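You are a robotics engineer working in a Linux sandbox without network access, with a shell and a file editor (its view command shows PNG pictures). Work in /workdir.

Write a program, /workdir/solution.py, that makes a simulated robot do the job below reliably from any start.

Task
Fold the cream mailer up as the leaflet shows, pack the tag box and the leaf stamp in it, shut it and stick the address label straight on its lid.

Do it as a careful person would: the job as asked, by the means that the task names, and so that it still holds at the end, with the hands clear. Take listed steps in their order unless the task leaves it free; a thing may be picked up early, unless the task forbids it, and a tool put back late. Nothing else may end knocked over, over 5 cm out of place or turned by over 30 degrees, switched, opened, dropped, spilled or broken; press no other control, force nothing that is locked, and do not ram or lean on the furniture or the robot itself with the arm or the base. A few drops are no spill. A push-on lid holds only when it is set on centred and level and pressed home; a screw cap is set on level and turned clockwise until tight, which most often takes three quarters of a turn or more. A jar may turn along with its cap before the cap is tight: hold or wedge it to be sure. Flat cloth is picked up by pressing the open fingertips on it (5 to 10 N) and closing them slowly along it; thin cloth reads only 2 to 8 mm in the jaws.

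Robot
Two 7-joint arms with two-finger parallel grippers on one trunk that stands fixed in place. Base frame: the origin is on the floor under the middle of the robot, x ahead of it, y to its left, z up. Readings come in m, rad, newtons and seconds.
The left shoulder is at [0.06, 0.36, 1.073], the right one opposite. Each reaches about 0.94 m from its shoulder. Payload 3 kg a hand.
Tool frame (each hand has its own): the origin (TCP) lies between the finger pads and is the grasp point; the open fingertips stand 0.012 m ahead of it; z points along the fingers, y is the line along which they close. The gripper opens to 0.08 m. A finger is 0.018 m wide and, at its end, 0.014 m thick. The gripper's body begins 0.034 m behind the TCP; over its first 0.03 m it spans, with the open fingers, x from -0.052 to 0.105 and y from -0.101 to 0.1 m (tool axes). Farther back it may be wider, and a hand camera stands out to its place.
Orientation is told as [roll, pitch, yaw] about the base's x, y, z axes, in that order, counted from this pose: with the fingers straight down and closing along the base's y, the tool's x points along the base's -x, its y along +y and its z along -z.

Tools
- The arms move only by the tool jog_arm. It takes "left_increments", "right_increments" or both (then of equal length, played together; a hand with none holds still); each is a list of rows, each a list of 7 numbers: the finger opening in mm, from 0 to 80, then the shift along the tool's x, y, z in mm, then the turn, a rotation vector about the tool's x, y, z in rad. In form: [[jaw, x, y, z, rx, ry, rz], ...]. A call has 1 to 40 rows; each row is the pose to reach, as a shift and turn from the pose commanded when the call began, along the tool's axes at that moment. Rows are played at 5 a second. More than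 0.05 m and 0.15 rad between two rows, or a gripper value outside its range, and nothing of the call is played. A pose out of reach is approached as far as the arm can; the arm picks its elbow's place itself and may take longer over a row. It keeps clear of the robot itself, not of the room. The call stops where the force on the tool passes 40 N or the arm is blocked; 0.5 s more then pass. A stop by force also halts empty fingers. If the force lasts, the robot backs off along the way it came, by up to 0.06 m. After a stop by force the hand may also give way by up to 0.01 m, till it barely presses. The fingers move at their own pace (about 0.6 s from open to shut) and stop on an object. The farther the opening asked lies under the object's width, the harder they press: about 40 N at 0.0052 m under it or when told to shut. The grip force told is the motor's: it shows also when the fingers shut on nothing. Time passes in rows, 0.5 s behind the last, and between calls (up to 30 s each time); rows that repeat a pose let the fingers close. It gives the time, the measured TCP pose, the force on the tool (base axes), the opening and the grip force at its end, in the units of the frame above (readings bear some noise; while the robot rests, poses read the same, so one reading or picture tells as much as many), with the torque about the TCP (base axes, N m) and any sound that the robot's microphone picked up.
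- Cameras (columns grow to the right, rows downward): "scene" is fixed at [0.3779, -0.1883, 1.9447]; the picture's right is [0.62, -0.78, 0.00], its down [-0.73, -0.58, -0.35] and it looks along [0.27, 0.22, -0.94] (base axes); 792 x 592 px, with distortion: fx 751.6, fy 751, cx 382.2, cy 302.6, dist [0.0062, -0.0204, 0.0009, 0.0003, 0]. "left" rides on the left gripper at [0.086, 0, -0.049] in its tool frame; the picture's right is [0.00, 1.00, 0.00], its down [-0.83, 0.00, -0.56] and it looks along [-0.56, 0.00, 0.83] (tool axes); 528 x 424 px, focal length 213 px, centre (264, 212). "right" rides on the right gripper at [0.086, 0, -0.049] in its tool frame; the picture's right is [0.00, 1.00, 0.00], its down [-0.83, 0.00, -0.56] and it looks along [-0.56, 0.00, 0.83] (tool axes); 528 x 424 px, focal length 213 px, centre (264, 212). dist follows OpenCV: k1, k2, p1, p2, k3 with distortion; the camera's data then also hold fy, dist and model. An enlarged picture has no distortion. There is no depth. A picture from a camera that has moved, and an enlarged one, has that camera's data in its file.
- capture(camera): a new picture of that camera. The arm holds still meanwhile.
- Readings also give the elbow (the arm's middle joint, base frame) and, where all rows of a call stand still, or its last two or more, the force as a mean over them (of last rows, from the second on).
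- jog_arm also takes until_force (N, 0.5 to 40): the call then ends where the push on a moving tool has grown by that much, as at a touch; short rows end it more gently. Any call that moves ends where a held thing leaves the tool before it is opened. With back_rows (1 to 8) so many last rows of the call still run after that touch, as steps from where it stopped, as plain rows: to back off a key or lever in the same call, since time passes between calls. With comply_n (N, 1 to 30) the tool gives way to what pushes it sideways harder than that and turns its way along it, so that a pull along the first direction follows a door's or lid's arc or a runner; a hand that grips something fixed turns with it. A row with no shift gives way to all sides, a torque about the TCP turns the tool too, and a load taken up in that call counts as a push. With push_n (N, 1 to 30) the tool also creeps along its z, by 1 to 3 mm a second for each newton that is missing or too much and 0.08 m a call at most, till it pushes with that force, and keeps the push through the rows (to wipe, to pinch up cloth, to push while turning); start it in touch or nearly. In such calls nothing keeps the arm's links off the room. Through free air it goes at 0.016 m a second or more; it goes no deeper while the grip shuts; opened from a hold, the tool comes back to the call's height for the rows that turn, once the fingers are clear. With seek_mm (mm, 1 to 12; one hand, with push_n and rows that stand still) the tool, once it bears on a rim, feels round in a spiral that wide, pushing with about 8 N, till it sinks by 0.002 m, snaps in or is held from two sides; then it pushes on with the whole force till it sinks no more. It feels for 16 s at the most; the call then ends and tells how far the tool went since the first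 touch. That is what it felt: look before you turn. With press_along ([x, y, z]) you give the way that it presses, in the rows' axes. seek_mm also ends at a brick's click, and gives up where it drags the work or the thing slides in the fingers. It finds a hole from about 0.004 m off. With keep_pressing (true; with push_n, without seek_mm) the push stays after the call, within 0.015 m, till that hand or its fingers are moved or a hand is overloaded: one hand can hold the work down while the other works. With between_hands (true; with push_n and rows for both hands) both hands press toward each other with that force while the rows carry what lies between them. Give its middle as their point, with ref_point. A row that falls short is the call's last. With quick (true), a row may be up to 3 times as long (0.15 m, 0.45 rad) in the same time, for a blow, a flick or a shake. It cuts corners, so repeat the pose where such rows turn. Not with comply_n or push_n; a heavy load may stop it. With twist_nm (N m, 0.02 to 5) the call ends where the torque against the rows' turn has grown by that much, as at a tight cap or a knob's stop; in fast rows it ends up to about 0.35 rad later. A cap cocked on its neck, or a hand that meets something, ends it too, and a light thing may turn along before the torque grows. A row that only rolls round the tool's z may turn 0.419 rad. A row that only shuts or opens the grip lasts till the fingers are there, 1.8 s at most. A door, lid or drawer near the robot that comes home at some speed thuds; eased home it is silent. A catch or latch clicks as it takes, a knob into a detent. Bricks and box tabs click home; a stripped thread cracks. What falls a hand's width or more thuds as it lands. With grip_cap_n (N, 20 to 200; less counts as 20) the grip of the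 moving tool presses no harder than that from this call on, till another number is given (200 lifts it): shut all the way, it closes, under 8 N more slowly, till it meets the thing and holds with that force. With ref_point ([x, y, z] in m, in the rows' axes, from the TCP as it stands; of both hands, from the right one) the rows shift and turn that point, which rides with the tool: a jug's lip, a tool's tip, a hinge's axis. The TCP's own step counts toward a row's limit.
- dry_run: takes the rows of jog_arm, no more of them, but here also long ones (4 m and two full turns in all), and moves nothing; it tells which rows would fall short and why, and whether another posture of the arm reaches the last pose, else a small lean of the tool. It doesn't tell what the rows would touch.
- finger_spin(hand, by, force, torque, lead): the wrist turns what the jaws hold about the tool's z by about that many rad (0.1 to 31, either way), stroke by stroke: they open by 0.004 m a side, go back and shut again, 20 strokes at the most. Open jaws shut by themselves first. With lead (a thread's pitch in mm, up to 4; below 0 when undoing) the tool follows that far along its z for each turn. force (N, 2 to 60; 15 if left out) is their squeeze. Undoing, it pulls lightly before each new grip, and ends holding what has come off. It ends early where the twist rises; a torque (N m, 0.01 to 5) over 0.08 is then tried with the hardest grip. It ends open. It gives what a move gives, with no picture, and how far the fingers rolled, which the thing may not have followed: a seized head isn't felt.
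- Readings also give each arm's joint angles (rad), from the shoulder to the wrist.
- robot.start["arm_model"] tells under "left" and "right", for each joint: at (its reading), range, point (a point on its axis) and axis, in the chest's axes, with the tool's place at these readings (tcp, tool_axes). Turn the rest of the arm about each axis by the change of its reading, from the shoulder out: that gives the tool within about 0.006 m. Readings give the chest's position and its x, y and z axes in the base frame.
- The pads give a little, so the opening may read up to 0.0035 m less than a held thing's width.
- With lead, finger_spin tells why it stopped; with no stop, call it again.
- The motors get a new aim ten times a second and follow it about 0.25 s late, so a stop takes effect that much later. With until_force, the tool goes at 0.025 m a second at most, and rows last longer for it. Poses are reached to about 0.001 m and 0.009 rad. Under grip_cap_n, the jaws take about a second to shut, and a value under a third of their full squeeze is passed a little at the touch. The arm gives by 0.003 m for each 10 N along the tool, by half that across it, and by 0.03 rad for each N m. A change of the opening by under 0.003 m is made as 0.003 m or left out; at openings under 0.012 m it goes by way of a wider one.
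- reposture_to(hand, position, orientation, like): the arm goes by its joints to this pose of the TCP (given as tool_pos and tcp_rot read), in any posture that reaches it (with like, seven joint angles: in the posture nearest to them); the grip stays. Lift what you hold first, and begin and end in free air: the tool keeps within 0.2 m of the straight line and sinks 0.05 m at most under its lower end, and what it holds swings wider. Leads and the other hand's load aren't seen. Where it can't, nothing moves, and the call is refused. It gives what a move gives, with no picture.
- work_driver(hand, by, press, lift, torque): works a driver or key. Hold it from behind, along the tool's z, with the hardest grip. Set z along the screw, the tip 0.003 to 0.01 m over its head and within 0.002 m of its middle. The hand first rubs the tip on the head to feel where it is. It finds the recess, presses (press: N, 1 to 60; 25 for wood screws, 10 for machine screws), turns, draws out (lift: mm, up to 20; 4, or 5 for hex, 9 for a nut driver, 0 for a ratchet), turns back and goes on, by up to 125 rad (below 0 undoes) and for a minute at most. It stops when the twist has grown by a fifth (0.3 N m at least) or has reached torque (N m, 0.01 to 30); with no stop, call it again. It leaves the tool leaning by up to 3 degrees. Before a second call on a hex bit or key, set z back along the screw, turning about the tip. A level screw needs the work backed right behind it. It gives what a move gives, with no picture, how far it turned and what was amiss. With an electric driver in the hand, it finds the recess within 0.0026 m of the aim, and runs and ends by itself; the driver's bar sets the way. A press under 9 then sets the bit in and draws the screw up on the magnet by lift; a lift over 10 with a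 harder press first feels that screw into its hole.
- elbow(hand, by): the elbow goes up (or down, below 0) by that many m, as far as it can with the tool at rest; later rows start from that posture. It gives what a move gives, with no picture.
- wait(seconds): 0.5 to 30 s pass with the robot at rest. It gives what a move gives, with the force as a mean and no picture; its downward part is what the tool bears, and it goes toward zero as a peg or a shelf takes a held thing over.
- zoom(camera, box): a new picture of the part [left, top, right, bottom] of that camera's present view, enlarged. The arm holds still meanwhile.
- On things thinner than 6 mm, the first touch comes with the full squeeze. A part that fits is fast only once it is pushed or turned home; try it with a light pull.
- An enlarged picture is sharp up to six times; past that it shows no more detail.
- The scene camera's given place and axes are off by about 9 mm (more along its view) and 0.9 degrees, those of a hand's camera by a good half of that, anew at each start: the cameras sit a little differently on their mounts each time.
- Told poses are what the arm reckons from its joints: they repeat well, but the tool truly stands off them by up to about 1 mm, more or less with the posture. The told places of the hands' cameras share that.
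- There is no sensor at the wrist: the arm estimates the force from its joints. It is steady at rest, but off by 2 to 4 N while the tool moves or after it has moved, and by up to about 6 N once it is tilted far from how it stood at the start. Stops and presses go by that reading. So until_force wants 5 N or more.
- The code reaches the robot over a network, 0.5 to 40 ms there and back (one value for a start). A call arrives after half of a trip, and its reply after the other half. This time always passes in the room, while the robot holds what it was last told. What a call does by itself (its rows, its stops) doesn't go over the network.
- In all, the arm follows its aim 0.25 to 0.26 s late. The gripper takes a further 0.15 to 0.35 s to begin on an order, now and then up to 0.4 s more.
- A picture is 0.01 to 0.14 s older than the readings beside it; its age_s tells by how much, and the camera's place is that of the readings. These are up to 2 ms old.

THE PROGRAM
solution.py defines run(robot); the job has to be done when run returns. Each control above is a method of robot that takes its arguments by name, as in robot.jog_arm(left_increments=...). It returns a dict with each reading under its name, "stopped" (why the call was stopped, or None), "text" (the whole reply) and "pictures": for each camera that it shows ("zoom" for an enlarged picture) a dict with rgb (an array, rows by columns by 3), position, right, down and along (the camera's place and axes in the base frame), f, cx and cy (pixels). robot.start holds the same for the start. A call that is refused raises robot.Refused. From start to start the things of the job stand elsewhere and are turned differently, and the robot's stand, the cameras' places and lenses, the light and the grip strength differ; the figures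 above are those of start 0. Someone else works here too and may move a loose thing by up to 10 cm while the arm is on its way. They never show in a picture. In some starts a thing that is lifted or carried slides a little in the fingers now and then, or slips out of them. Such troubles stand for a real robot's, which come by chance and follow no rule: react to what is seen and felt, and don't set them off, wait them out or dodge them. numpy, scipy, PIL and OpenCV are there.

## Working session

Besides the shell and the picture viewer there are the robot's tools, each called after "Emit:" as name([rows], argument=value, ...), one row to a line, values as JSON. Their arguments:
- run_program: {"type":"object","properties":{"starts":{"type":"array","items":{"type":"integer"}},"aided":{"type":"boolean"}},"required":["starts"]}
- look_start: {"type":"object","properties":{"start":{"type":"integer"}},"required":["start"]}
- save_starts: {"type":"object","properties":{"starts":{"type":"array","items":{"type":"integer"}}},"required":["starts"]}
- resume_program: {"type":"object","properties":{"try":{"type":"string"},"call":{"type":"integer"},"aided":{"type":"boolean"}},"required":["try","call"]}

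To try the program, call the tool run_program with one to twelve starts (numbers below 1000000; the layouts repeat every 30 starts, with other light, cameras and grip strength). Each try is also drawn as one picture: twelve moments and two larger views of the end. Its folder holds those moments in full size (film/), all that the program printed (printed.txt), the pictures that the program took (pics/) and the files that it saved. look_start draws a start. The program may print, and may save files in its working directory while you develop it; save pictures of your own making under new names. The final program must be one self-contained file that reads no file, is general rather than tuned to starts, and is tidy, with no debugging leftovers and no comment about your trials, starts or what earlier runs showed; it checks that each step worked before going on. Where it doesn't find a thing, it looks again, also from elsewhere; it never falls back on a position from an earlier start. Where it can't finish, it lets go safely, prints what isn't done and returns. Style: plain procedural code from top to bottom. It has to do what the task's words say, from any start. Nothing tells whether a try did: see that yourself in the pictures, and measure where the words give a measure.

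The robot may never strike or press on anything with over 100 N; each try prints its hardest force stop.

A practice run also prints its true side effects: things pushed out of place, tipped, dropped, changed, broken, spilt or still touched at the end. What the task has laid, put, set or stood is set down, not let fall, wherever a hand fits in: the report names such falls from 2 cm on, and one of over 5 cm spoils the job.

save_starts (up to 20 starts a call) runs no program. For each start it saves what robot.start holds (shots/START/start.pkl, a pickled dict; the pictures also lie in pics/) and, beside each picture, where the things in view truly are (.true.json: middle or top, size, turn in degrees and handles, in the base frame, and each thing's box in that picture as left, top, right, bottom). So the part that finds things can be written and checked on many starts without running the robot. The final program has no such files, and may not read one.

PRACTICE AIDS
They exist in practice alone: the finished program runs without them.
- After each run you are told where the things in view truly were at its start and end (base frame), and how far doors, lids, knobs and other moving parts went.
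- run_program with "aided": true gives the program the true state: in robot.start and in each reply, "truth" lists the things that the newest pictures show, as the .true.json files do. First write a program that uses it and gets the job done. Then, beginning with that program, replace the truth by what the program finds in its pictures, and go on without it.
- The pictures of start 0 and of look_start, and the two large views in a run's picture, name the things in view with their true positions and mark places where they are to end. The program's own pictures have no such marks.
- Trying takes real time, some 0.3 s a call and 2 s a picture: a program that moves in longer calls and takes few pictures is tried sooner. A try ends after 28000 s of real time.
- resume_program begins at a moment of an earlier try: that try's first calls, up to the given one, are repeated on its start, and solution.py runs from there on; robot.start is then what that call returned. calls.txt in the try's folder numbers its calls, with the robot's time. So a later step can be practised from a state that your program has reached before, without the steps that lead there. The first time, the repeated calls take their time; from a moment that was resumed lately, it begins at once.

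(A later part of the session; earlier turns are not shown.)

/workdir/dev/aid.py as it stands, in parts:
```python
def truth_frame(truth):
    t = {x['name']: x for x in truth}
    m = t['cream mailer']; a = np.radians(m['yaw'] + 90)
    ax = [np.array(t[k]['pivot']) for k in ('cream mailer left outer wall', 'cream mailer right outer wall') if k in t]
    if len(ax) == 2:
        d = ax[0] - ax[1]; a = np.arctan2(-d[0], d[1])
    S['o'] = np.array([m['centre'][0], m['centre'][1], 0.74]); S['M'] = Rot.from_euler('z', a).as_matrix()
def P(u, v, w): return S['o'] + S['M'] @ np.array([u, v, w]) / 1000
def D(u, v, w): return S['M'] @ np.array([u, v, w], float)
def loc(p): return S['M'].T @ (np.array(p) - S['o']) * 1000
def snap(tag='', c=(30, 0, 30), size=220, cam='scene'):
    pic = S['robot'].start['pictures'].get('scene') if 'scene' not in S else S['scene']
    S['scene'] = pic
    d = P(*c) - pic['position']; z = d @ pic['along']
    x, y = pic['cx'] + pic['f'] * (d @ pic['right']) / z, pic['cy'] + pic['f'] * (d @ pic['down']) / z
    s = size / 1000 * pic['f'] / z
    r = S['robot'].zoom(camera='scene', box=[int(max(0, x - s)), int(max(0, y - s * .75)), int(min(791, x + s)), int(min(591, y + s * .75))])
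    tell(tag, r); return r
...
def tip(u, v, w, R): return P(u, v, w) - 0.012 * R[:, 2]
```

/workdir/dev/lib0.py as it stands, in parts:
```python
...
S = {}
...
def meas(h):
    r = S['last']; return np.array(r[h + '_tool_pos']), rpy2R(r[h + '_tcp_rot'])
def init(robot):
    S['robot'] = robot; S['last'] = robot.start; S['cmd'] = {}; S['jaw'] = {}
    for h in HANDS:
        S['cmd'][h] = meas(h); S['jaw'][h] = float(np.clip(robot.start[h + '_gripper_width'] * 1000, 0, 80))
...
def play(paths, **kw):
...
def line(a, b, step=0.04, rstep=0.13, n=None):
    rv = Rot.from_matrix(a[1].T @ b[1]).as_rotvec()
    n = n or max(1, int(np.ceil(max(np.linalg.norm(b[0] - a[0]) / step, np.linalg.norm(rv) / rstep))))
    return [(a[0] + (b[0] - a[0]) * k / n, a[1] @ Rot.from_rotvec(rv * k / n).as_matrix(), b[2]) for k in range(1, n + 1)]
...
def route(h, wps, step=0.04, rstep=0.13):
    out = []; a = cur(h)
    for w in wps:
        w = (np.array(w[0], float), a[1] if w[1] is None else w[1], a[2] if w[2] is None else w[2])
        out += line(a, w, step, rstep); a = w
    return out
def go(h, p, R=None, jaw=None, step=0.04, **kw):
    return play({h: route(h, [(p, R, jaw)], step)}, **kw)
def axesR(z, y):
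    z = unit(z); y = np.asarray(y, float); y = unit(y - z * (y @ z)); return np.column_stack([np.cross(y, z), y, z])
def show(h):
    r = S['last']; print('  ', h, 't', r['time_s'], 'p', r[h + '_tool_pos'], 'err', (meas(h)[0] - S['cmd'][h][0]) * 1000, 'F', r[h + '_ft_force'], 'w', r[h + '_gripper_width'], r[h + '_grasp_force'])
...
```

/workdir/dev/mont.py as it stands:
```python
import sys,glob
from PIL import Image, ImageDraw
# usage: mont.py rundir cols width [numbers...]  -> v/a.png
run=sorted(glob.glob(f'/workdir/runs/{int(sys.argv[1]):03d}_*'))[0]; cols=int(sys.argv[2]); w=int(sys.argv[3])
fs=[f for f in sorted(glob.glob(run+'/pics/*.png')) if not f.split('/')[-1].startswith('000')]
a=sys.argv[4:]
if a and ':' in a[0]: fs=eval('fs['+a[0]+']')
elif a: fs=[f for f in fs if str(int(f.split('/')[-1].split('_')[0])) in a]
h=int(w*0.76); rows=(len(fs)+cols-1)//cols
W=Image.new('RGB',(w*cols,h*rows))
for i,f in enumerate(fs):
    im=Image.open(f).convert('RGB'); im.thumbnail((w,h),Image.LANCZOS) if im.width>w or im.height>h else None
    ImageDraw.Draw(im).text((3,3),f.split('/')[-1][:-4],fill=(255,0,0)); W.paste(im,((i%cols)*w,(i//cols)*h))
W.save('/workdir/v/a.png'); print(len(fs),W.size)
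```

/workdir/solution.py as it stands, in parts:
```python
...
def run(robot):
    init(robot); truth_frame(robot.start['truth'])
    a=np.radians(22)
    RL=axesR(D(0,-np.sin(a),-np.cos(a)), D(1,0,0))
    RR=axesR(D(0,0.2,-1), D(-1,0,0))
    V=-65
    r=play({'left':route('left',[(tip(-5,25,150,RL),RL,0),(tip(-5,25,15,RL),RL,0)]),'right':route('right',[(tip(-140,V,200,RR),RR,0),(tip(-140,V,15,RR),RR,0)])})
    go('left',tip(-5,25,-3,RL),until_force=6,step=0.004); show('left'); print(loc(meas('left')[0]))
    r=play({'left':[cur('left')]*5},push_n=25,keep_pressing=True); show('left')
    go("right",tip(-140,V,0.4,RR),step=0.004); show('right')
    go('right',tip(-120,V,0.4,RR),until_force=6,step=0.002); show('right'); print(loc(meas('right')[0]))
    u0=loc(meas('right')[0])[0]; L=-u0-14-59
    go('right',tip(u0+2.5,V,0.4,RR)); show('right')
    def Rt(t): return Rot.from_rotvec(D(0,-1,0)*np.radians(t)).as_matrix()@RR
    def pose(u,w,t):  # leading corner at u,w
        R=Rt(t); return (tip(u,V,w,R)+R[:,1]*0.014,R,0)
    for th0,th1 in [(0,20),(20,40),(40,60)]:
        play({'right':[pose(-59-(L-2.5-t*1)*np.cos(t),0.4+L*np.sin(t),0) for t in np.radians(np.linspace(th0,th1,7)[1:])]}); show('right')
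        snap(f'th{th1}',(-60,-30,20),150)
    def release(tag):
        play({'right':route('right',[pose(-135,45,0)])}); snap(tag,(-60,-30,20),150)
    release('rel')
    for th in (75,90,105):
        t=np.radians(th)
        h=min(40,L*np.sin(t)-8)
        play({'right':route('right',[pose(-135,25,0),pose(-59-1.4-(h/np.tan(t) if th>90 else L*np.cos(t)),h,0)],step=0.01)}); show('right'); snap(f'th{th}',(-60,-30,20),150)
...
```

```bash
cd /workdir; sed -i 's/V,0.4,RR/V,0.6,RR/g; s/,0\.4+L/,0.6+L/; s/u0+2.5/u0+1.5/; s/L-2.5-t\*1/L-1.5-t*1/; s/D(0,0.2,-1)/D(0,0,-1)/; s/V=-65/V=-72/; s/tip(-5,25,/tip(-10,30,/g' solution.py
```

```text
(no output)
```

Emit:
run_program(starts=[11], aided=true)

```text
start 11: the program ran to its end; ended at 90 s after 50 calls; force stops 1, the hardest at 40 N; side effects: order box is still touched; picture: runs/012_start11/film.png
truly, at the start (base frame, m): cream mailer middle [0.541, 0.25, 0.741], turned -91.0 degrees; tag box middle [0.503, -0.142, 0.757], turned 1.0 degrees; cream mailer inside top [0.545, 0.25, 0.743], turned -91.0 degrees; leaf stamp middle [0.505, -0.242, 0.758], turned -85.0 degrees; address label middle [0.635, -0.189, 0.824], turned -89.0 degrees; label feeder middle [0.685, -0.188, 0.786], turned -89.0 degrees; brown project board middle [0.599, -0.19, 0.744], turned -89.0 degrees; cream mailer back wall middle [0.629, 0.249, 0.741], turned to -0.0 degrees (shut 90.0, open 0.0); cream mailer left back ear middle [0.629, 0.365, 0.741], turned to 0.0 degrees (shut 90.0, open 0.0); cream mailer left outer wall middle [0.542, 0.373, 0.741], turned to -0.0 degrees (shut 90.0, open 0.0); cream mailer left wall top middle [0.542, 0.406, 0.741], turned to 0.0 degrees (shut 90.0, open 0.0); cream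 mailer front wall middle [0.452, 0.251, 0.741], turned to 0.0 degrees (shut 90.0, open 0.0); cream mailer lid middle [0.716, 0.248, 0.741], turned to -0.0 degrees (shut 90.0, open 0.0); cream mailer left front ear middle [0.455, 0.367, 0.741], turned to -0.0 degrees (shut 90.0, open 0.0); cream mailer left lid wing middle [0.718, 0.352, 0.741], turned to 0.0 degrees (shut 90.0, open 0.0); cream mailer left inner wall middle [0.543, 0.438, 0.741], turned to 0.0 degrees (shut 90.0, open 0.0)
truly, at the end (base frame, m): cream mailer middle [0.542, 0.249, 0.741], turned -90.0 degrees; tag box middle [0.503, -0.142, 0.757], turned 1.0 degrees; cream mailer inside top [0.546, 0.249, 0.743], turned -90.0 degrees; cream mailer front wall middle [0.454, 0.25, 0.742], turned to 0.3 degrees (shut 90.0, open 0.0); cream mailer left outer wall middle [0.543, 0.372, 0.742], turned to 0.0 degrees (shut 90.0, open 0.0); cream mailer back wall middle [0.631, 0.249, 0.741], turned to 0.0 degrees (shut 90.0, open 0.0); cream mailer left front ear middle [0.456, 0.366, 0.742], turned to 0.0 degrees (shut 90.0, open 0.0); cream mailer left wall top middle [0.543, 0.405, 0.742], turned to -0.0 degrees (shut 90.0, open 0.0); cream mailer left back ear middle [0.63, 0.365, 0.742], turned to 0.0 degrees (shut 90.0, open 0.0); cream mailer right front ear middle [0.454, 0.134, 0.742], turned to -0.0 degrees (shut 90.0, open 0.0); cream mailer left inner wall middle [0.544, 0.438, 0.742], turned to -0.0 degrees (shut 90.0, open 0.0); cream mailer right outer wall middle [0.541, 0.126, 0.741], turned to 0.0 degrees (shut 90.0, open 0.0); cream mailer right back ear middle [0.629, 0.133, 0.742], turned to 0.0 degrees (shut 90.0, open 0.0); cream mailer lid middle [0.718, 0.248, 0.741], turned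 to -0.0 degrees (shut 90.0, open 0.0); cream mailer right wall top middle [0.541, 0.094, 0.742], turned to -0.0 degrees (shut 90.0, open 0.0); cream mailer left lid wing middle [0.72, 0.352, 0.741], turned to 0.0 degrees (shut 90.0, open 0.0)
truly, parts that move: cream mailer back wall turns from 90 (shut) to 0 (open) degrees: -0 at the start, -0 to -0 on the way, 0 at the end; cream mailer left back ear turns from 90 (shut) to 0 (open) degrees: 0 at the start, 0 to 0 on the way, 0 at the end; cream mailer left outer wall turns from 90 (shut) to 0 (open) degrees: -0 at the start, -0 to -0 on the way, 0 at the end; cream mailer left wall top turns from 90 (shut) to 0 (open) degrees: 0 at the start, 0 to 0 on the way, -0 at the end; cream mailer front wall turns from 90 (shut) to 0 (open) degrees: 0 at the start, 0 to 0.3 on the way, 0.3 at the end; cream mailer lid turns from 90 (shut) to 0 (open) degrees: -0 at the start, -0 to -0 on the way, -0 at the end; cream mailer left front ear turns from 90 (shut) to 0 (open) degrees: -0 at the start, -0 to -0 on the way, 0 at the end; cream mailer left lid wing turns from 90 (shut) to 0 (open) degrees: 0 at the start, 0 to 0 on the way, 0 at the end
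```

```bash
cd /workdir; grep -v "changed by as" runs/012*/log.txt | sed 's/| [lrb][a-z]* -\?0 //g' | cut -c1-110; python3 dev/mont.py 12 4 360 0:16
```

```text
   left t 5.3 p [0.5317, 0.2846, 0.7581] err [0. 0. 0.] F [-2.5, 0.0, -0.4] w 0.0 30.8
[-9.9024 34.4324 18.1   ]
   left t 6.8 p [0.5324, 0.2839, 0.7575] err [ 0.7 -0.7 -0.6] F [-9.9, 6.4, 24.9] w 0.0 30.6
   right t 8.1 p [0.3986, 0.1795, 0.7528] err [-1.1647 -0.9543  0.2   ] F [-1.1, 0.7, 2.4] w 0.0 33.3
   right t 10.3 p [0.4096, 0.1791, 0.753] err [0. 0. 0.] F [-3.8, -0.2, 1.1] w 0.0 33.8
[-130.1426  -73.1824   13.    ]
   right t 11.0 p [0.4096, 0.1801, 0.7521] err [-1.5204 -0.1561 -0.5   ] F [-4.7, -2.3, 2.3] w 0.0 33.9
  stopped: stopped in row 5 (left hand): the force on the tool passed its limit at 40 N (the readings are from
   right t 12.4 p [0.4111, 0.18, 0.7601] err [0. 0. 0.] F [-1.5, 0.9, 0.7] w 0.0 34.4
th20 base [ 1. -1.  1.] yaw -90.0 tilt 0 | fw 0 | riw -0
   right t 14.2 p [0.425, 0.18, 0.7894] err [ 0.329  -0.0196  0.0694] F [-1.6, -0.1, -2.4] w 0.0 34.0
th40 base [ 1. -1.  1.] yaw -90.0 tilt 0 | fw 0 | riw -0
   right t 15.9 p [0.4393, 0.1799, 0.8025] err [-0.161   0.1386  0.413 ] F [-0.7, 0.1, -1.3] w 0.0 34.0
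th60 base [ 1. -1.  1.] yaw -90.0 tilt 0 | fw 0 | riw -0
rel base [ 1. -1.  1.] yaw -90.0 tilt 0 | fw 0 | rwt -0
   right t 19.4 p [0.4504, 0.1787, 0.7919] err [-0.1674 -0.8675 -0.1   ] F [-3.0, -0.9, -0.1] w 0.0 34.0
th75 base [ 1. -1.  1.] yaw -90.0 tilt 0 | fw 0 | riw -0
rel base [ 1. -1.  1.] yaw -90.0 tilt 0 | fw 0 | rwt -0
   right t 23.1 p [0.461, 0.1795, 0.7912] err [-4.3548  0.1906 -0.8   ] F [-3.1, -0.9, 0.9] w 0.0 34.3
th90 base [ 1. -1.  1.] yaw -90.0 tilt 0 | fw 0 | liw -0
rel base [ 1. -1.  1.] yaw -90.0 tilt 0 | fw 0 | rwt -0
   right t 27.2 p [0.4608, 0.1792, 0.7891] err [-15.2711   0.0776  -2.9   ] F [-2.3, 0.0, -0.1] w 0.0 34.1
th105 base [ 1. -1.  1.] yaw -90.0 tilt 0 | fw 0 | liw -0
rel base [ 1. -1.  1.] yaw -90.0 tilt 0 | fw 0 | l 0
   right t 31.3 p [0.4609, 0.179, 0.7877] err [-23.5528   0.0239   0.641 ] F [-2.0, 0.7, 0.7] w 0.0 33.9
th120 base [ 1. -1.  1.] yaw -90.0 tilt 0 | fw 0 | liw -0
rel base [ 1. -1.  1.] yaw -90.0 tilt 0 | fw 0 | l -0
   right t 36.1 p [0.462, 0.1791, 0.7873] err [-30.56     0.2654   5.9693] F [-2.6, -1.3, -0.1] w 0.0 34.3
th135 base [ 1. -1.  1.] yaw -90.0 tilt 0 | fw 0 | liw -0
rel base [ 1. -1.  1.] yaw -90.0 tilt 0 | fw 0 | l -0
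   right t 41.2 p [0.4621, 0.1792, 0.7871] err [-36.8086   0.4763  13.401 ] F [-0.6, 0.1, 0.2] w 0.0 34.2
th150 base [ 1. -1.  1.] yaw -90.0 tilt 0 | fw 0 | liw -0
rel base [ 1. -1.  1.] yaw -90.0 tilt 0 | fw 0 | l -0
   right t 46.5 p [0.4615, 0.1789, 0.7868] err [-41.566    0.2488  22.116 ] F [-1.3, 0.2, 0.2] w 0.0 34.0
th165 base [ 1. -1.  1.] yaw -90.0 tilt 0 | fw 0 | liw -0
rel base [ 1. -1.  1.] yaw -90.0 tilt 0 | fw 0 | l -0
rel10 base [ 1. -1.  1.] yaw -90.0 tilt 0 | fw 0 | l -0
rel40 base [ 1. -1.  1.] yaw -90.0 tilt 0 | fw 0 | l -0
16 (1440, 1092)
```

```bash
cd /workdir
cat dev/lib0.py dev/aid.py > solution.py; cat >> solution.py <<'E'
def run(robot):
    init(robot); truth_frame(robot.start['truth'])
    a=np.radians(22)
    RL=axesR(D(0,-np.sin(a),-np.cos(a)), D(1,0,0))
    RR=axesR(D(0,0,-1), D(0,1,0))
    r=play({'left':route('left',[(tip(0,55,150,RL),RL,0),(tip(0,55,15,RL),RL,0)]),'right':route('right',[(tip(0,-240,200,RR),RR,0),(tip(0,-240,15,RR),RR,0)])})
    go('left',tip(0,55,0,RL),step=0.004); show('left')
    go('right',tip(0,-240,0.5,RR),step=0.004); show('right')
    def pose(v,w,t=0):  # leading corner at v,w
        R=Rot.from_rotvec(D(1,0,0)*np.radians(t)).as_matrix()@RR; return (tip(0,v,w,R)-R[:,1]*0.014,R,0)
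    def sn(t): snap(t,(0,-130,30),150)
    def chain(a,b,c,pre=2.5):
        A=np.radians(np.cumsum([a,b,c])); L=np.array([59,7,58-pre])
        return -93-L@np.cos(A), .5+L@np.sin(A)
    play({'right':route('right',[pose(*chain(0,0,0))],step=0.003)}); show('right')
    play({'right':[pose(*chain(a,a,a)) for a in np.linspace(0,12,9)[1:]]}); show('right'); sn('a12')
    play({'right':[pose(*chain(a,a,a),(a-12)*2) for a in np.linspace(12,22,7)[1:]]}); show('right'); sn('a22')
    def rel(tag):
        p=loc(meas('right')[0]); play({'right':route('right',[pose(p[1]-10,p[2]+10,20),pose(-230,p[2]+10,20)],step=0.02)}); sn(tag)
    play({'right':route('right',[pose(-160,50,20)],step=0.005)}); show('right'); sn('v160')
    play({'right':route('right',[pose(-140,45,20)],step=0.005)}); show('right'); sn('v140')
    play({'right':route('right',[pose(-120,45,20)],step=0.005)}); show('right'); sn('v120')
    play({'right':route('right',[pose(-95,45,20)],step=0.005)}); show('right'); sn('v95')
    play({'right':route('right',[pose(-200,45,20)],step=0.01)}); sn('rel')
    robot.wait(seconds=10); sn('rel10')
    for v,w in [(-80,45),(-65,35),(-58,25)]:
        play({'right':route('right',[pose(-95,45,20),pose(v,w,20)],step=0.01)}); show('right'); sn(f'v{v}')
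        play({'right':route('right',[pose(-95,45,20),pose(-200,45,20)],step=0.01)}); sn('rel')
    robot.wait(seconds=10); sn('rel10')
    robot.wait(seconds=30); sn('rel40')
E
```

```text
(no output)
```

Emit:
run_program(starts=[11], aided=true)

```text
start 11: the program ran to its end; ended at 94 s after 36 calls; force stops 0; side effects: order box is still touched; picture: runs/013_start11/film.png
truly, at the start (base frame, m): cream mailer middle [0.541, 0.25, 0.741], turned -91.0 degrees; tag box middle [0.503, -0.142, 0.757], turned 1.0 degrees; cream mailer inside top [0.545, 0.25, 0.743], turned -91.0 degrees; leaf stamp middle [0.505, -0.242, 0.758], turned -85.0 degrees; address label middle [0.635, -0.189, 0.824], turned -89.0 degrees; label feeder middle [0.685, -0.188, 0.786], turned -89.0 degrees; brown project board middle [0.599, -0.19, 0.744], turned -89.0 degrees; cream mailer back wall middle [0.629, 0.249, 0.741], turned to -0.0 degrees (shut 90.0, open 0.0); cream mailer left back ear middle [0.629, 0.365, 0.741], turned to 0.0 degrees (shut 90.0, open 0.0); cream mailer left outer wall middle [0.542, 0.373, 0.741], turned to -0.0 degrees (shut 90.0, open 0.0); cream mailer left wall top middle [0.542, 0.406, 0.741], turned to 0.0 degrees (shut 90.0, open 0.0); cream mailer front wall middle [0.452, 0.251, 0.741], turned to 0.0 degrees (shut 90.0, open 0.0); cream mailer lid middle [0.716, 0.248, 0.741], turned to -0.0 degrees (shut 90.0, open 0.0); cream mailer left front ear middle [0.455, 0.367, 0.741], turned to -0.0 degrees (shut 90.0, open 0.0); cream mailer left lid wing middle [0.718, 0.352, 0.741], turned to 0.0 degrees (shut 90.0, open 0.0); cream mailer left inner wall middle [0.543, 0.438, 0.741], turned to 0.0 degrees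 (shut 90.0, open 0.0)
truly, at the end (base frame, m): cream mailer middle [0.541, 0.25, 0.741], turned -91.0 degrees; tag box middle [0.503, -0.142, 0.757], turned 1.0 degrees; cream mailer inside top [0.545, 0.25, 0.743], turned -91.0 degrees; leaf stamp middle [0.505, -0.242, 0.758], turned -85.0 degrees; cream mailer right inner wall middle [0.539, 0.062, 0.744], turned to -1.4 degrees (shut 90.0, open 0.0); cream mailer left outer wall middle [0.543, 0.373, 0.742], turned to 0.0 degrees (shut 90.0, open 0.0); cream mailer right wall top middle [0.539, 0.095, 0.742], turned to 4.2 degrees (shut 90.0, open 0.0); cream mailer left wall top middle [0.543, 0.406, 0.742], turned to -0.0 degrees (shut 90.0, open 0.0); cream mailer left back ear middle [0.63, 0.365, 0.742], turned to 0.0 degrees (shut 90.0, open 0.0); cream mailer left front ear middle [0.455, 0.368, 0.742], turned to 0.0 degrees (shut 90.0, open 0.0); cream mailer back wall middle [0.63, 0.249, 0.741], turned to 0.0 degrees (shut 90.0, open 0.0); cream mailer right outer wall middle [0.54, 0.127, 0.742], turned to 0.1 degrees (shut 90.0, open 0.0); cream mailer front wall middle [0.453, 0.252, 0.742], turned to 0.0 degrees (shut 90.0, open 0.0); cream mailer left inner wall middle [0.543, 0.439, 0.742], turned to -0.0 degrees (shut 90.0, open 0.0); cream mailer right front ear middle [0.452, 0.135, 0.742], turned to -0.0 degrees (shut 90.0, open 0.0); cream mailer right back ear middle [0.627, 0.133, 0.742], turned to -0.0 degrees (shut 90.0, open 0.0)
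truly, parts that move: cream mailer back wall turns from 90 (shut) to 0 (open) degrees: -0 at the start, -0 to -0 on the way, 0 at the end; cream mailer left back ear turns from 90 (shut) to 0 (open) degrees: 0 at the start, 0 to 0 on the way, 0 at the end; cream mailer left outer wall turns from 90 (shut) to 0 (open) degrees: -0 at the start, -0 to -0 on the way, 0 at the end; cream mailer left wall top turns from 90 (shut) to 0 (open) degrees: 0 at the start, 0 to 0 on the way, -0 at the end; cream mailer front wall turns from 90 (shut) to 0 (open) degrees: 0 at the start, 0 to 0 on the way, 0 at the end; cream mailer lid turns from 90 (shut) to 0 (open) degrees: -0 at the start, -0 to -0 on the way, -0 at the end; cream mailer left front ear turns from 90 (shut) to 0 (open) degrees: -0 at the start, -0 to -0 on the way, 0 at the end; cream mailer left lid wing turns from 90 (shut) to 0 (open) degrees: 0 at the start, 0 to 0 on the way, 0 at the end
```

```bash
cd /workdir; grep -v "changed by as" runs/013*/log.txt | sed 's/| [lfb][a-z]* -\?0 //g; s/| r[fb]e -\?0 //g' | cut -c1-110; python3 dev/mont.py 13 4 360 0:16
```

```text
   left t 5.2 p [0.5423, 0.3086, 0.7578] err [ 0.2617 -0.8862  6.6738] F [-4.4, -1.4, 14.6] w 0.0 30.5
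   right t 6.6 p [0.5359, 0.0093, 0.7525] err [-0.9114 -0.7366  0.    ] F [-0.6, 0.7, 2.1] w 0.0 33.9
   right t 7.9 p [0.5365, 0.0206, 0.7522] err [-0.5121 -0.9348 -0.3   ] F [-1.3, -2.4, 0.1] w 0.0 33.9
   right t 10.0 p [0.5368, 0.0326, 0.8] err [-0.4302 -1.4269 -0.236 ] F [-1.3, -4.8, -1.6] w 0.0 34.0
a12 base [0. 0. 1.] yaw -91.0 tilt 0 | riw 11 | rwt 12 | row 12 | rfe -0
   right t 11.8 p [0.5371, 0.0572, 0.8245] err [-0.5391 -0.2563 -0.1542] F [-1.5, 0.0, 0.0] w 0.0 34.0
a22 base [0. 0. 1.] yaw -91.0 tilt 0 | riw -2 | rwt 4 | row 0 | rfe -0
   right t 13.7 p [0.537, 0.072, 0.7968] err [-0.9064 -0.7671  0.312 ] F [-1.5, -0.2, 2.0] w 0.0 34.0
v160 base [0. 0. 1.] yaw -91.0 tilt 0 | riw -2 | rwt 4 | row 0 | rbe -0
   right t 15.3 p [0.5376, 0.0928, 0.791] err [-0.6554  0.036  -0.488 ] F [-0.5, -1.0, 1.0] w 0.0 34.2
v140 base [0. 0. 1.] yaw -91.0 tilt 0 | rwt 4 | riw -2 | row 0 | rbe -0
   right t 16.6 p [0.5379, 0.1121, 0.7916] err [-0.7045 -0.661   0.112 ] F [-0.1, -1.0, 2.1] w 0.0 34.4
v120 base [0. 0. 1.] yaw -91.0 tilt 0 | row 0 | rwt 4 | riw -2 | fw 0
   right t 18.2 p [0.5382, 0.1367, 0.7913] err [-0.8408 -1.0572 -0.188 ] F [-0.1, -0.2, 0.6] w 0.0 34.1
v95 base [0. 0. 1.] yaw -91.0 tilt 0 | row 0 | rwt 4 | riw -2 | fw 0
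rel base [0. 0. 1.] yaw -91.0 tilt 0 | riw -2 | rwt 4 | row 0 | rfe -0
rel10 base [0. 0. 1.] yaw -91.0 tilt 0 | riw -2 | rwt 4 | row 0 | rfe -0
   right t 34.7 p [0.5387, 0.152, 0.7911] err [-0.6026 -0.7549 -0.388 ] F [-0.7, -1.8, 1.2] w 0.0 34.2
v-80 base [0. 0. 1.] yaw -91.0 tilt 0 | row 0 | rwt 4 | riw -2 | fw 0
rel base [0. 0. 1.] yaw -91.0 tilt 0 | riw -2 | rwt 4 | row 0 | rfe -0
   right t 41.4 p [0.5387, 0.1671, 0.7816] err [-0.8644 -0.6526  0.112 ] F [-1.1, -1.3, 1.4] w 0.0 34.0
v-65 base [0. 0. 1.] yaw -91.0 tilt 0 | row 0 | rwt 4 | riw -2
rel base [0. 0. 1.] yaw -91.0 tilt 0 | riw -2 | rwt 4 | row 0 | rfe -0
   right t 48.7 p [0.5389, 0.1742, 0.7714] err [-0.7865 -0.5515 -0.088 ] F [-1.6, -1.0, 0.7] w 0.0 33.8
v-58 base [0. 0. 1.] yaw -91.0 tilt 0 | row 0 | rwt 4 | riw -2
rel base [0. 0. 1.] yaw -91.0 tilt 0 | riw -2 | rwt 4 | row 0 | rfe -0
rel10 base [0. 0. 1.] yaw -91.0 tilt 0 | riw -2 | rwt 4 | row 0 | rfe -0
rel40 base [0. 0. 1.] yaw -91.0 tilt 0 | riw -1 | rwt 4 | row 0 | rfe -0
16 (1440, 1092)
```

View /workdir/v/a.png

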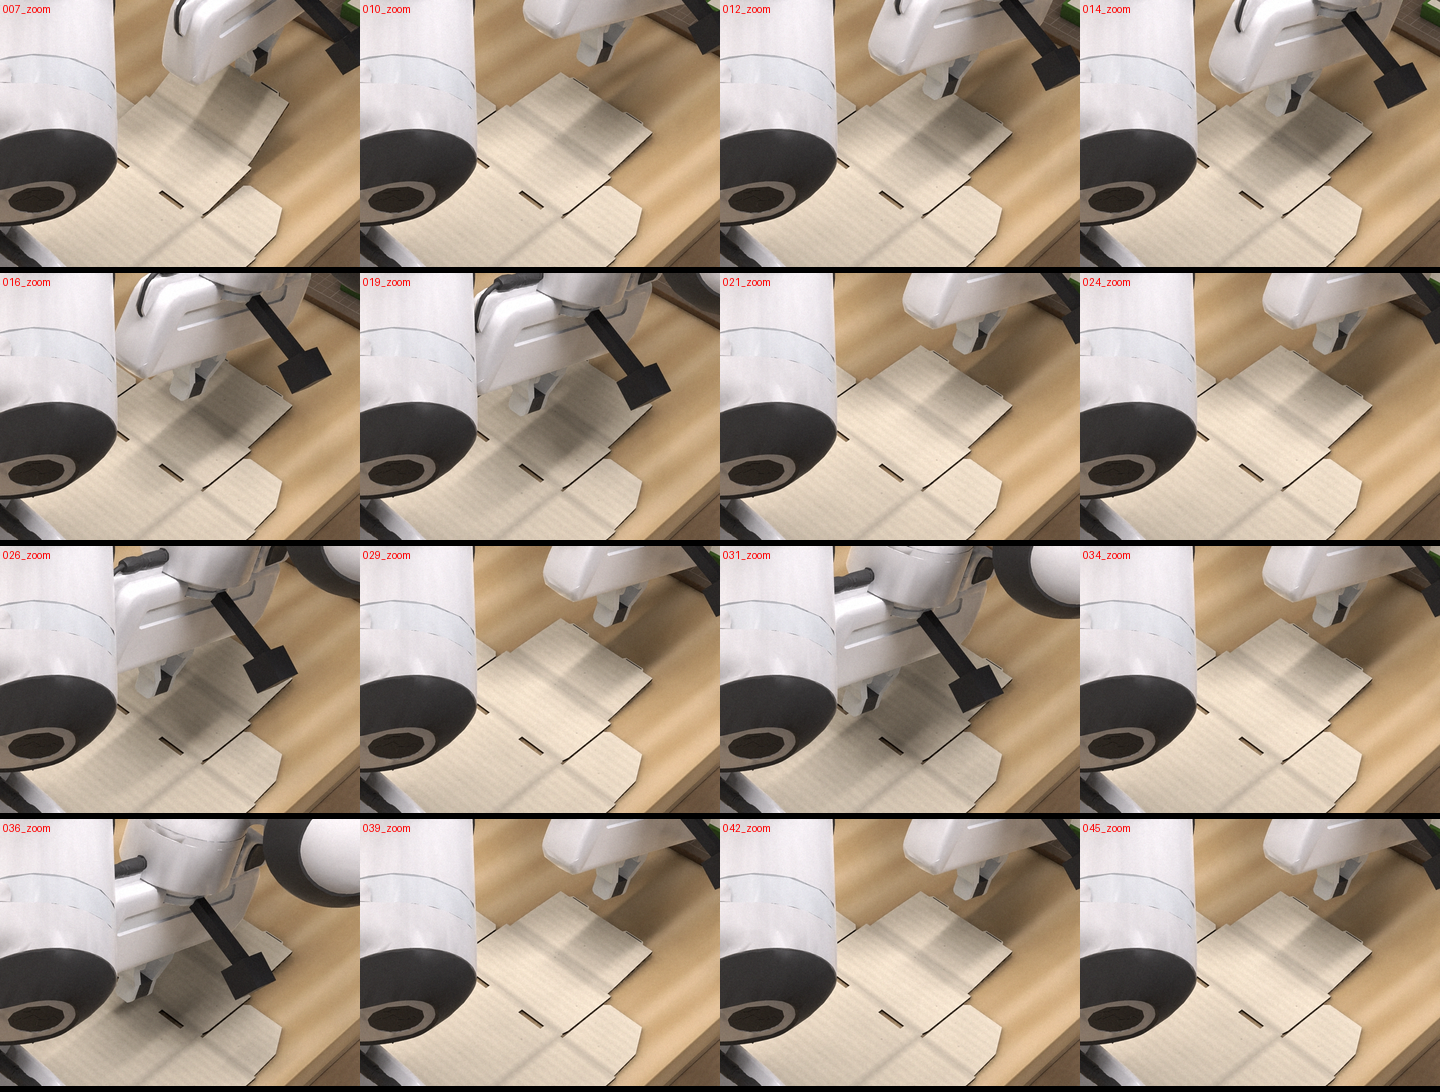

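```bash
cd /workdir; cat dev/lib0.py dev/aid.py > solution.py; cat >> solution.py <<'E'
def run(robot):
    init(robot); truth_frame(robot.start['truth'])
    a=np.radians(22)
    RL=axesR(D(0,-np.sin(a),-np.cos(a)), D(1,0,0))
    RR=axesR(D(0,0,-1), D(0,1,0))
    r=play({'left':route('left',[(tip(-10,50,150,RL),RL,0),(tip(-10,50,15,RL),RL,0)]),'right':route('right',[(tip(0,-240,200,RR),RR,0),(tip(0,-240,15,RR),RR,0)])})
    go('left',tip(-10,50,-2,RL),step=0.004); show('left')
    go('right',tip(0,-240,0.5,RR),step=0.004); show('right')
    def pose(v,w,t=0):  # leading corner at v,w
        R=Rot.from_rotvec(D(1,0,0)*np.radians(t)).as_matrix()@RR; return (tip(0,v,w,R)-R[:,1]*0.014,R,0)
    def sn(t): snap(t,(0,-130,30),150)
    def arc(a,pre=3): a=np.radians(a); return -159-(58-pre)*np.cos(a)+0.9*np.sin(a)*-1, 1.4-0.9*np.cos(a)+(58-pre)*np.sin(a)
    play({'right':route('right',[pose(*arc(0))],step=0.003)}); show('right')
    play({'right':[pose(*arc(a)) for a in np.linspace(0,30,9)[1:]]}); show('right'); sn('a30')
    play({'right':[pose(*arc(a)) for a in np.linspace(30,60,7)[1:]]}); show('right'); sn('a60')
    play({'right':[pose(*arc(a)) for a in np.linspace(60,75,5)[1:]]}); show('right'); sn('a75')
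    play({'right':route('right',[pose(-175,70),pose(-230,70)],step=0.02)}); sn('rel')
    play({'right':route('right',[pose(-230,25,15),pose(-185,25,15),pose(-160,45,20),pose(-120,45,20)],step=0.005)}); show('right'); sn('v120')
    play({'right':route('right',[pose(-95,45,20)],step=0.005)}); show('right'); sn('v95')
    play({'right':route('right',[pose(-200,45,20)],step=0.01)}); sn('rel')
    robot.wait(seconds=10); sn('rel10')
    for v,w in [(-80,45),(-65,35)]:
        play({'right':route('right',[pose(-95,45,20),pose(v,w,20)],step=0.01)}); show('right'); sn(f'v{v}')
        play({'right':route('right',[pose(-95,45,20),pose(-200,45,20)],step=0.01)}); sn('rel')
    robot.wait(seconds=10); sn('rel10')
    robot.wait(seconds=30); sn('rel40')
E
```

```text
(no output)
```

Emit:
run_program(starts=[11], aided=true)

```text
start 11: the program ran to its end; ended at 92 s after 32 calls; force stops 1, the hardest at 40 N; side effects: order box is still touched; picture: runs/014_start11/film.png
truly, at the start (base frame, m): cream mailer middle [0.541, 0.25, 0.741], turned -91.0 degrees; tag box middle [0.503, -0.142, 0.757], turned 1.0 degrees; cream mailer inside top [0.545, 0.25, 0.743], turned -91.0 degrees; leaf stamp middle [0.505, -0.242, 0.758], turned -85.0 degrees; address label middle [0.635, -0.189, 0.824], turned -89.0 degrees; label feeder middle [0.685, -0.188, 0.786], turned -89.0 degrees; brown project board middle [0.599, -0.19, 0.744], turned -89.0 degrees; cream mailer back wall middle [0.629, 0.249, 0.741], turned to -0.0 degrees (shut 90.0, open 0.0); cream mailer left back ear middle [0.629, 0.365, 0.741], turned to 0.0 degrees (shut 90.0, open 0.0); cream mailer left outer wall middle [0.542, 0.373, 0.741], turned to -0.0 degrees (shut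 90.0, open 0.0); cream mailer left wall top middle [0.542, 0.406, 0.741], turned to 0.0 degrees (shut 90.0, open 0.0); cream mailer front wall middle [0.452, 0.251, 0.741], turned to 0.0 degrees (shut 90.0, open 0.0); cream mailer lid middle [0.716, 0.248, 0.741], turned to -0.0 degrees (shut 90.0, open 0.0); cream mailer left front ear middle [0.455, 0.367, 0.741], turned to -0.0 degrees (shut 90.0, open 0.0); cream mailer left lid wing middle [0.718, 0.352, 0.741], turned to 0.0 degrees (shut 90.0, open 0.0); cream mailer left inner wall middle [0.543, 0.438, 0.741], turned to 0.0 degrees (shut 90.0, open 0.0)
truly, at the end (base frame, m): cream mailer middle [0.548, 0.298, 0.741], turned -92.0 degrees; tag box middle [0.503, -0.142, 0.757], turned 1.0 degrees; cream mailer inside top [0.552, 0.298, 0.743], turned -92.0 degrees; leaf stamp middle [0.505, -0.242, 0.758], turned -85.0 degrees; cream mailer front wall middle [0.46, 0.3, 0.742], turned to 0.1 degrees (shut 90.0, open 0.0); cream mailer right inner wall middle [0.544, 0.131, 0.77], turned to 63.9 degrees (shut 90.0, open 0.0); cream mailer back wall middle [0.637, 0.295, 0.741], turned to -0.0 degrees (shut 90.0, open 0.0); cream mailer left outer wall middle [0.552, 0.421, 0.741], turned to 0.0 degrees (shut 90.0, open 0.0); cream mailer right wall top middle [0.544, 0.142, 0.742], turned to 9.2 degrees (shut 90.0, open 0.0); cream mailer left front ear middle [0.464, 0.416, 0.742], turned to 0.1 degrees (shut 90.0, open 0.0); cream mailer right outer wall middle [0.545, 0.175, 0.742], turned to 0.1 degrees (shut 90.0, open 0.0); cream mailer right front ear middle [0.458, 0.184, 0.742], turned to 0.0 degrees (shut 90.0, open 0.0); cream mailer left wall top middle [0.553, 0.454, 0.742], turned to 0.0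 degrees (shut 90.0, open 0.0); cream mailer left back ear middle [0.639, 0.412, 0.742], turned to 0.2 degrees (shut 90.0, open 0.0); cream mailer right back ear middle [0.632, 0.179, 0.742], turned to 0.0 degrees (shut 90.0, open 0.0); cream mailer left inner wall middle [0.554, 0.486, 0.742], turned to -0.0 degrees (shut 90.0, open 0.0)
truly, parts that move: cream mailer back wall turns from 90 (shut) to 0 (open) degrees: -0 at the start, -0 to -0 on the way, -0 at the end; cream mailer left back ear turns from 90 (shut) to 0 (open) degrees: 0 at the start, 0 to 0.2 on the way, 0.2 at the end; cream mailer left outer wall turns from 90 (shut) to 0 (open) degrees: -0 at the start, -0 to 0.1 on the way, 0 at the end; cream mailer left wall top turns from 90 (shut) to 0 (open) degrees: 0 at the start, 0 to 0 on the way, 0 at the end; cream mailer front wall turns from 90 (shut) to 0 (open) degrees: 0 at the start, 0 to 0.1 on the way, 0.1 at the end; cream mailer lid turns from 90 (shut) to 0 (open) degrees: -0 at the start, -0 to -0 on the way, -0 at the end; cream mailer left front ear turns from 90 (shut) to 0 (open) degrees: -0 at the start, -0 to 0.1 on the way, 0.1 at the end; cream mailer left lid wing turns from 90 (shut) to 0 (open) degrees: 0 at the start, 0 to 0 on the way, 0 at the end
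```

```bash
cd /workdir; grep -v "changed by as" runs/014*/log.txt | sed 's/| [lfb][a-z]* -\?0 //g; s/| r[fb]e -\?0 //g' | cut -c1-110; python3 dev/mont.py 14 4 360 0:12
```

```text
   left t 5.5 p [0.532, 0.3048, 0.7577] err [0.0474 0.1385 8.5738] F [-8.7, -0.6, 21.7] w 0.0 30.5
   right t 6.8 p [0.5361, 0.0098, 0.7528] err [-0.7114 -0.2366  0.3   ] F [-0.8, 1.2, 1.9] w 0.0 33.9
   right t 8.1 p [0.5363, 0.0206, 0.7527] err [-0.7209 -1.4347  0.2   ] F [-1.2, -1.7, -0.4] w 0.0 33.9
   right t 10.2 p [0.5372, 0.0256, 0.7803] err [ 0.0584 -3.3523  0.1794] F [-1.3, -7.0, -0.7] w 0.0 34.2
a30 base [0. 0. 1.] yaw -91.0 tilt 0 | riw 8 | rwt 8 | row 5 | rfe 0
   right t 12.0 p [0.5376, 0.0463, 0.8029] err [ 0.1128 -2.4512  2.3186] F [-2.0, -5.0, 2.5] w 0.0 34.3
a60 base [1. 0. 1.] yaw -90.0 tilt 0 | riw 32 | rwt 24 | row -0 | rfe 0
   right t 13.3 p [0.538, 0.0613, 0.8096] err [ 0.2829 -0.6243  3.307 ] F [-3.4, -3.7, 4.7] w 0.0 33.3
a75 base [1. 0. 1.] yaw -90.0 tilt 0 | riw 51 | rwt 22 | row -0 | rbe -0
rel base [1. 0. 1.] yaw -90.0 tilt 0 | riw 20 | rwt 6 | row 0 | rfe 0
  stopped: stopped in row 18 (left hand): the force on the tool passed its limit at 40 N (the readings are fro
   right t 18.7 p [0.5379, 0.03, 0.7743] err [0. 0. 0.] F [1.0, 1.3, 1.4] w 0.0 33.8
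v120 base [2. 8. 1.] yaw -91.0 tilt 0 | riw 22 | rwt 7 | row -0 | rfe 0
   right t 23.7 p [0.5402, 0.1375, 0.7913] err [ 1.1592 -0.2572 -0.188 ] F [-0.2, -4.1, -0.3] w 0.0 34.0
v95 base [ 6. 48.  1.] yaw -92.0 tilt 0 | riw 87 | rwt 22 | row 5 | lbe 0
rel base [ 6. 48.  1.] yaw -92.0 tilt 0 | riw 41 | rwt 9 | row 1 | rbe 0
rel10 base [ 6. 48.  1.] yaw -92.0 tilt 0 | riw 41 | rwt 9 | row 1 | rbe 0
   right t 40.2 p [0.5405, 0.1518, 0.7913] err [ 1.1974 -0.9549 -0.188 ] F [-1.1, -3.5, 0.7] w 0.0 34.3
v-80 base [ 6. 48.  1.] yaw -92.0 tilt 0 | riw 106 | rwt 20 | row 9 | lbe 0
rel base [ 6. 48.  1.] yaw -92.0 tilt 0 | riw 52 | rwt 9 | row 1 | rbe 0
   right t 46.9 p [0.541, 0.1671, 0.7813] err [ 1.4356 -0.6526 -0.188 ] F [0.1, -2.1, 0.0] w 0.0 34.1
v-65 base [ 6. 48.  1.] yaw -92.0 tilt 0 | riw 128 | row 6 | rwt 19 | lbe 0
rel base [ 6. 48.  1.] yaw -92.0 tilt 0 | riw 64 | rwt 9 | row 0 | rbe 0
rel10 base [ 6. 48.  1.] yaw -92.0 tilt 0 | riw 64 | rwt 9 | row 0 | rbe 0
rel40 base [ 6. 48.  1.] yaw -92.0 tilt 0 | riw 64 | rwt 9 | row 0 | rbe 0
12 (1440, 819)
```

View /workdir/v/a.png

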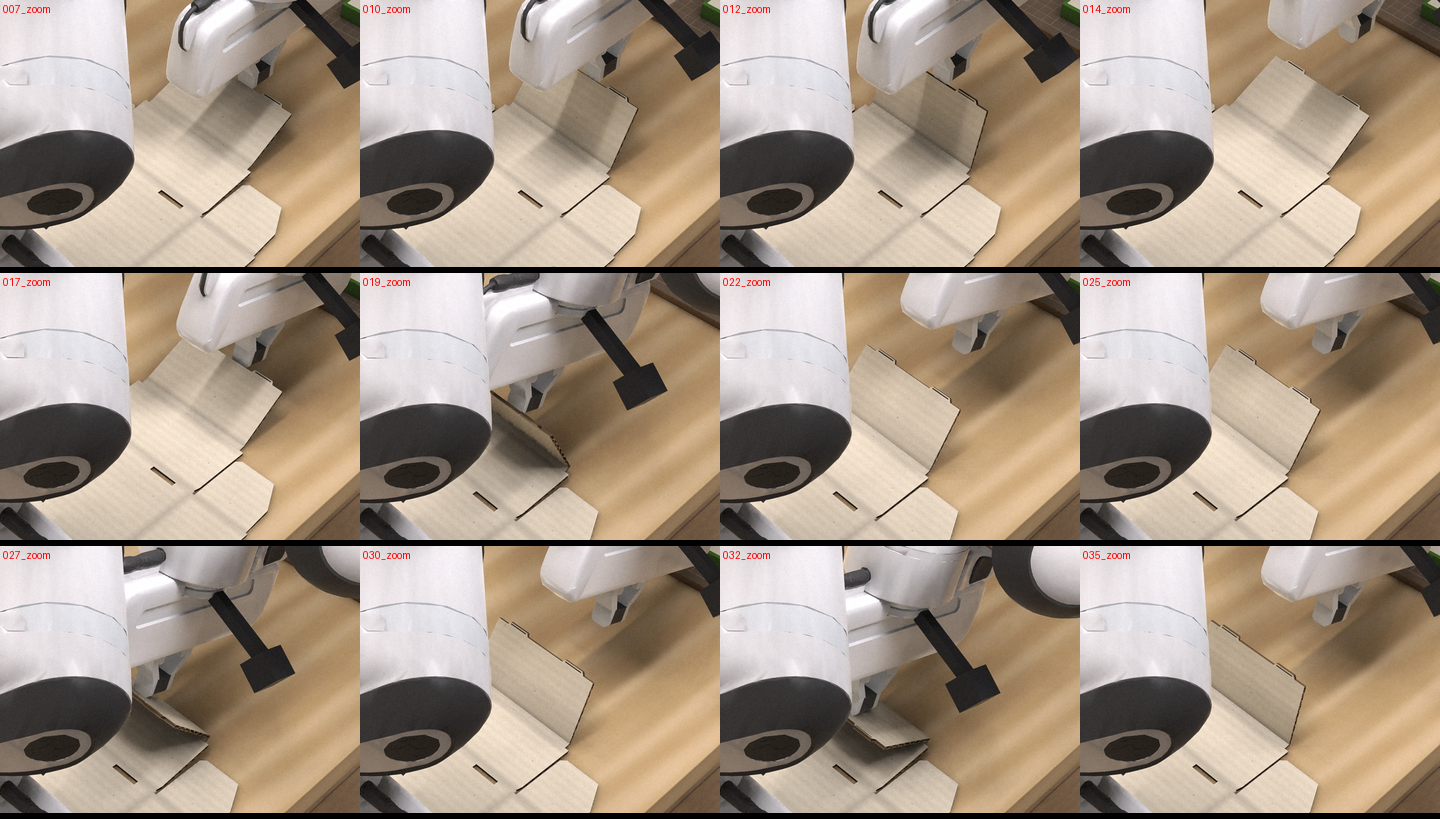

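```bash
cd /workdir
cat dev/lib0.py dev/aid.py > solution.py; cat >> solution.py <<'E'
import pickle
def run(robot):
    tr=robot.start['truth']; S['scene']=robot.capture(camera='scene')['pictures']['scene']
    robot.start=robot.wait(seconds=0.5)
    init(robot); truth_frame(tr)
    a=np.radians(22)
    RL=axesR(D(0,-np.sin(a),-np.cos(a)), D(1,0,0))
    RR=axesR(D(0,0,-1), D(0,1,0))
    def pose(v,w,t=0):  # leading corner at v,w
        R=Rot.from_rotvec(D(1,0,0)*np.radians(t)).as_matrix()@RR; return (tip(0,v,w,R)-R[:,1]*0.014,R,0)
    def sn(t): snap(t,(0,-130,30),150)
    p=loc(meas('left')[0])
    play({'left':route('left',[(P(p[0],p[1],40),None,0),(tip(0,50,15,RL),RL,0),(tip(0,50,1,RL),RL,0)],step=0.01)}); show('left')
    def arc(a,r=42): a=np.radians(a); return -159-r*np.cos(a)-1.4*np.sin(a), 2-1.4*np.cos(a)+r*np.sin(a)
    def fold(a): 
        play({'right':route('right',[pose(-200,45,0),pose(*arc(90))],step=0.02)+[pose(*arc(x)) for x in np.linspace(90,a,10)]}); show('right'); sn(f'a{a}')
    def rel(): play({'right':route('right',[pose(-150,45),pose(-200,45,0)],step=0.02)}); sn('rel')
    fold(150); rel()
    fold(150); robot.wait(seconds=30); rel()
    fold(165); rel()
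    fold(172); rel()
    fold(180); rel()
    fold(183); robot.wait(seconds=20); rel()
    for a in (60,30,5):
        play({'right':route('right',[pose(-200,90),pose(-100,90),pose(-100,45),pose(-140,45)],step=0.02)+[pose(-159-40*np.cos(x)+28+2,4+40*np.sin(x)) for x in np.radians(np.linspace(90,a,10))]}); show('right'); sn(f'back{a}')
        play({'right':route('right',[pose(-100,45),pose(-100,90)],step=0.02)}); sn('rel')
E
```

```text
(no output)
```

Emit:
resume_program(try="014_start11", call=32, aided=true)

```text
start 11: the program ran to its end; ended at 194 s after 41 calls; force stops 2, the hardest at 40 N; side effects: order box is still touched; picture: runs/015_start11/film.png
truly, at the start (base frame, m): cream mailer middle [0.541, 0.25, 0.741], turned -91.0 degrees; tag box middle [0.503, -0.142, 0.757], turned 1.0 degrees; cream mailer inside top [0.545, 0.25, 0.743], turned -91.0 degrees; leaf stamp middle [0.505, -0.242, 0.758], turned -85.0 degrees; address label middle [0.635, -0.189, 0.824], turned -89.0 degrees; label feeder middle [0.685, -0.188, 0.786], turned -89.0 degrees; brown project board middle [0.599, -0.19, 0.744], turned -89.0 degrees; cream mailer back wall middle [0.629, 0.249, 0.741], turned to -0.0 degrees (shut 90.0, open 0.0); cream mailer left back ear middle [0.629, 0.365, 0.741], turned to 0.0 degrees (shut 90.0, open 0.0); cream mailer left outer wall middle [0.542, 0.373, 0.741], turned to -0.0 degrees (shut 90.0, open 0.0); cream mailer left wall top middle [0.542, 0.406, 0.741], turned to 0.0 degrees (shut 90.0, open 0.0); cream mailer front wall middle [0.452, 0.251, 0.741], turned to 0.0 degrees (shut 90.0, open 0.0); cream mailer lid middle [0.716, 0.248, 0.741], turned to -0.0 degrees (shut 90.0, open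 0.0); cream mailer left front ear middle [0.455, 0.367, 0.741], turned to -0.0 degrees (shut 90.0, open 0.0); cream mailer left lid wing middle [0.718, 0.352, 0.741], turned to 0.0 degrees (shut 90.0, open 0.0); cream mailer left inner wall middle [0.543, 0.438, 0.741], turned to 0.0 degrees (shut 90.0, open 0.0)
truly, at the end (base frame, m): cream mailer middle [0.547, 0.283, 0.741], turned -91.0 degrees; tag box middle [0.503, -0.142, 0.757], turned 1.0 degrees; cream mailer inside top [0.551, 0.283, 0.743], turned -91.0 degrees; leaf stamp middle [0.505, -0.242, 0.758], turned -85.0 degrees; cream mailer left outer wall middle [0.549, 0.406, 0.742], turned to 0.4 degrees (shut 90.0, open 0.0); cream mailer left wall top middle [0.549, 0.439, 0.742], turned to -0.0 degrees (shut 90.0, open 0.0); cream mailer left back ear middle [0.636, 0.398, 0.742], turned to 0.4 degrees (shut 90.0, open 0.0); cream mailer left front ear middle [0.462, 0.4, 0.742], turned to 0.4 degrees (shut 90.0, open 0.0); cream mailer right outer wall middle [0.546, 0.16, 0.742], turned to 0.0 degrees (shut 90.0, open 0.0); cream mailer right inner wall middle [0.545, 0.103, 0.763], turned to 35.5 degrees (shut 90.0, open 0.0); cream mailer right wall top middle [0.546, 0.127, 0.742], turned to 8.4 degrees (shut 90.0, open 0.0); cream mailer back wall middle [0.636, 0.282, 0.741], turned to -0.0 degrees (shut 90.0, open 0.0); cream mailer front wall middle [0.459, 0.284, 0.742], turned to 0.1 degrees (shut 90.0, open 0.0); cream mailer left inner wall middle [0.55, 0.471, 0.742], turned to 0.0 degrees (shut 90.0, open 0.0); cream mailer right front ear middle [0.459, 0.168, 0.742], turned to 0.0 degrees (shut 90.0, open 0.0); cream mailer right back ear middle [0.633, 0.166, 0.742], turned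 to 0.0 degrees (shut 90.0, open 0.0)
truly, parts that move: cream mailer back wall turns from 90 (shut) to 0 (open) degrees: -0 at the start, -0 to -0 on the way, -0 at the end; cream mailer left back ear turns from 90 (shut) to 0 (open) degrees: 0 at the start, 0 to 0.4 on the way, 0.4 at the end; cream mailer left outer wall turns from 90 (shut) to 0 (open) degrees: -0 at the start, -0 to 0.4 on the way, 0.4 at the end; cream mailer left wall top turns from 90 (shut) to 0 (open) degrees: 0 at the start, 0 to 0 on the way, -0 at the end; cream mailer front wall turns from 90 (shut) to 0 (open) degrees: 0 at the start, 0 to 0.1 on the way, 0.1 at the end; cream mailer lid turns from 90 (shut) to 0 (open) degrees: -0 at the start, -0 to -0 on the way, -0 at the end; cream mailer left front ear turns from 90 (shut) to 0 (open) degrees: -0 at the start, -0 to 0.4 on the way, 0.4 at the end; cream mailer left lid wing turns from 90 (shut) to 0 (open) degrees: 0 at the start, 0 to 0 on the way, 0 at the end
```

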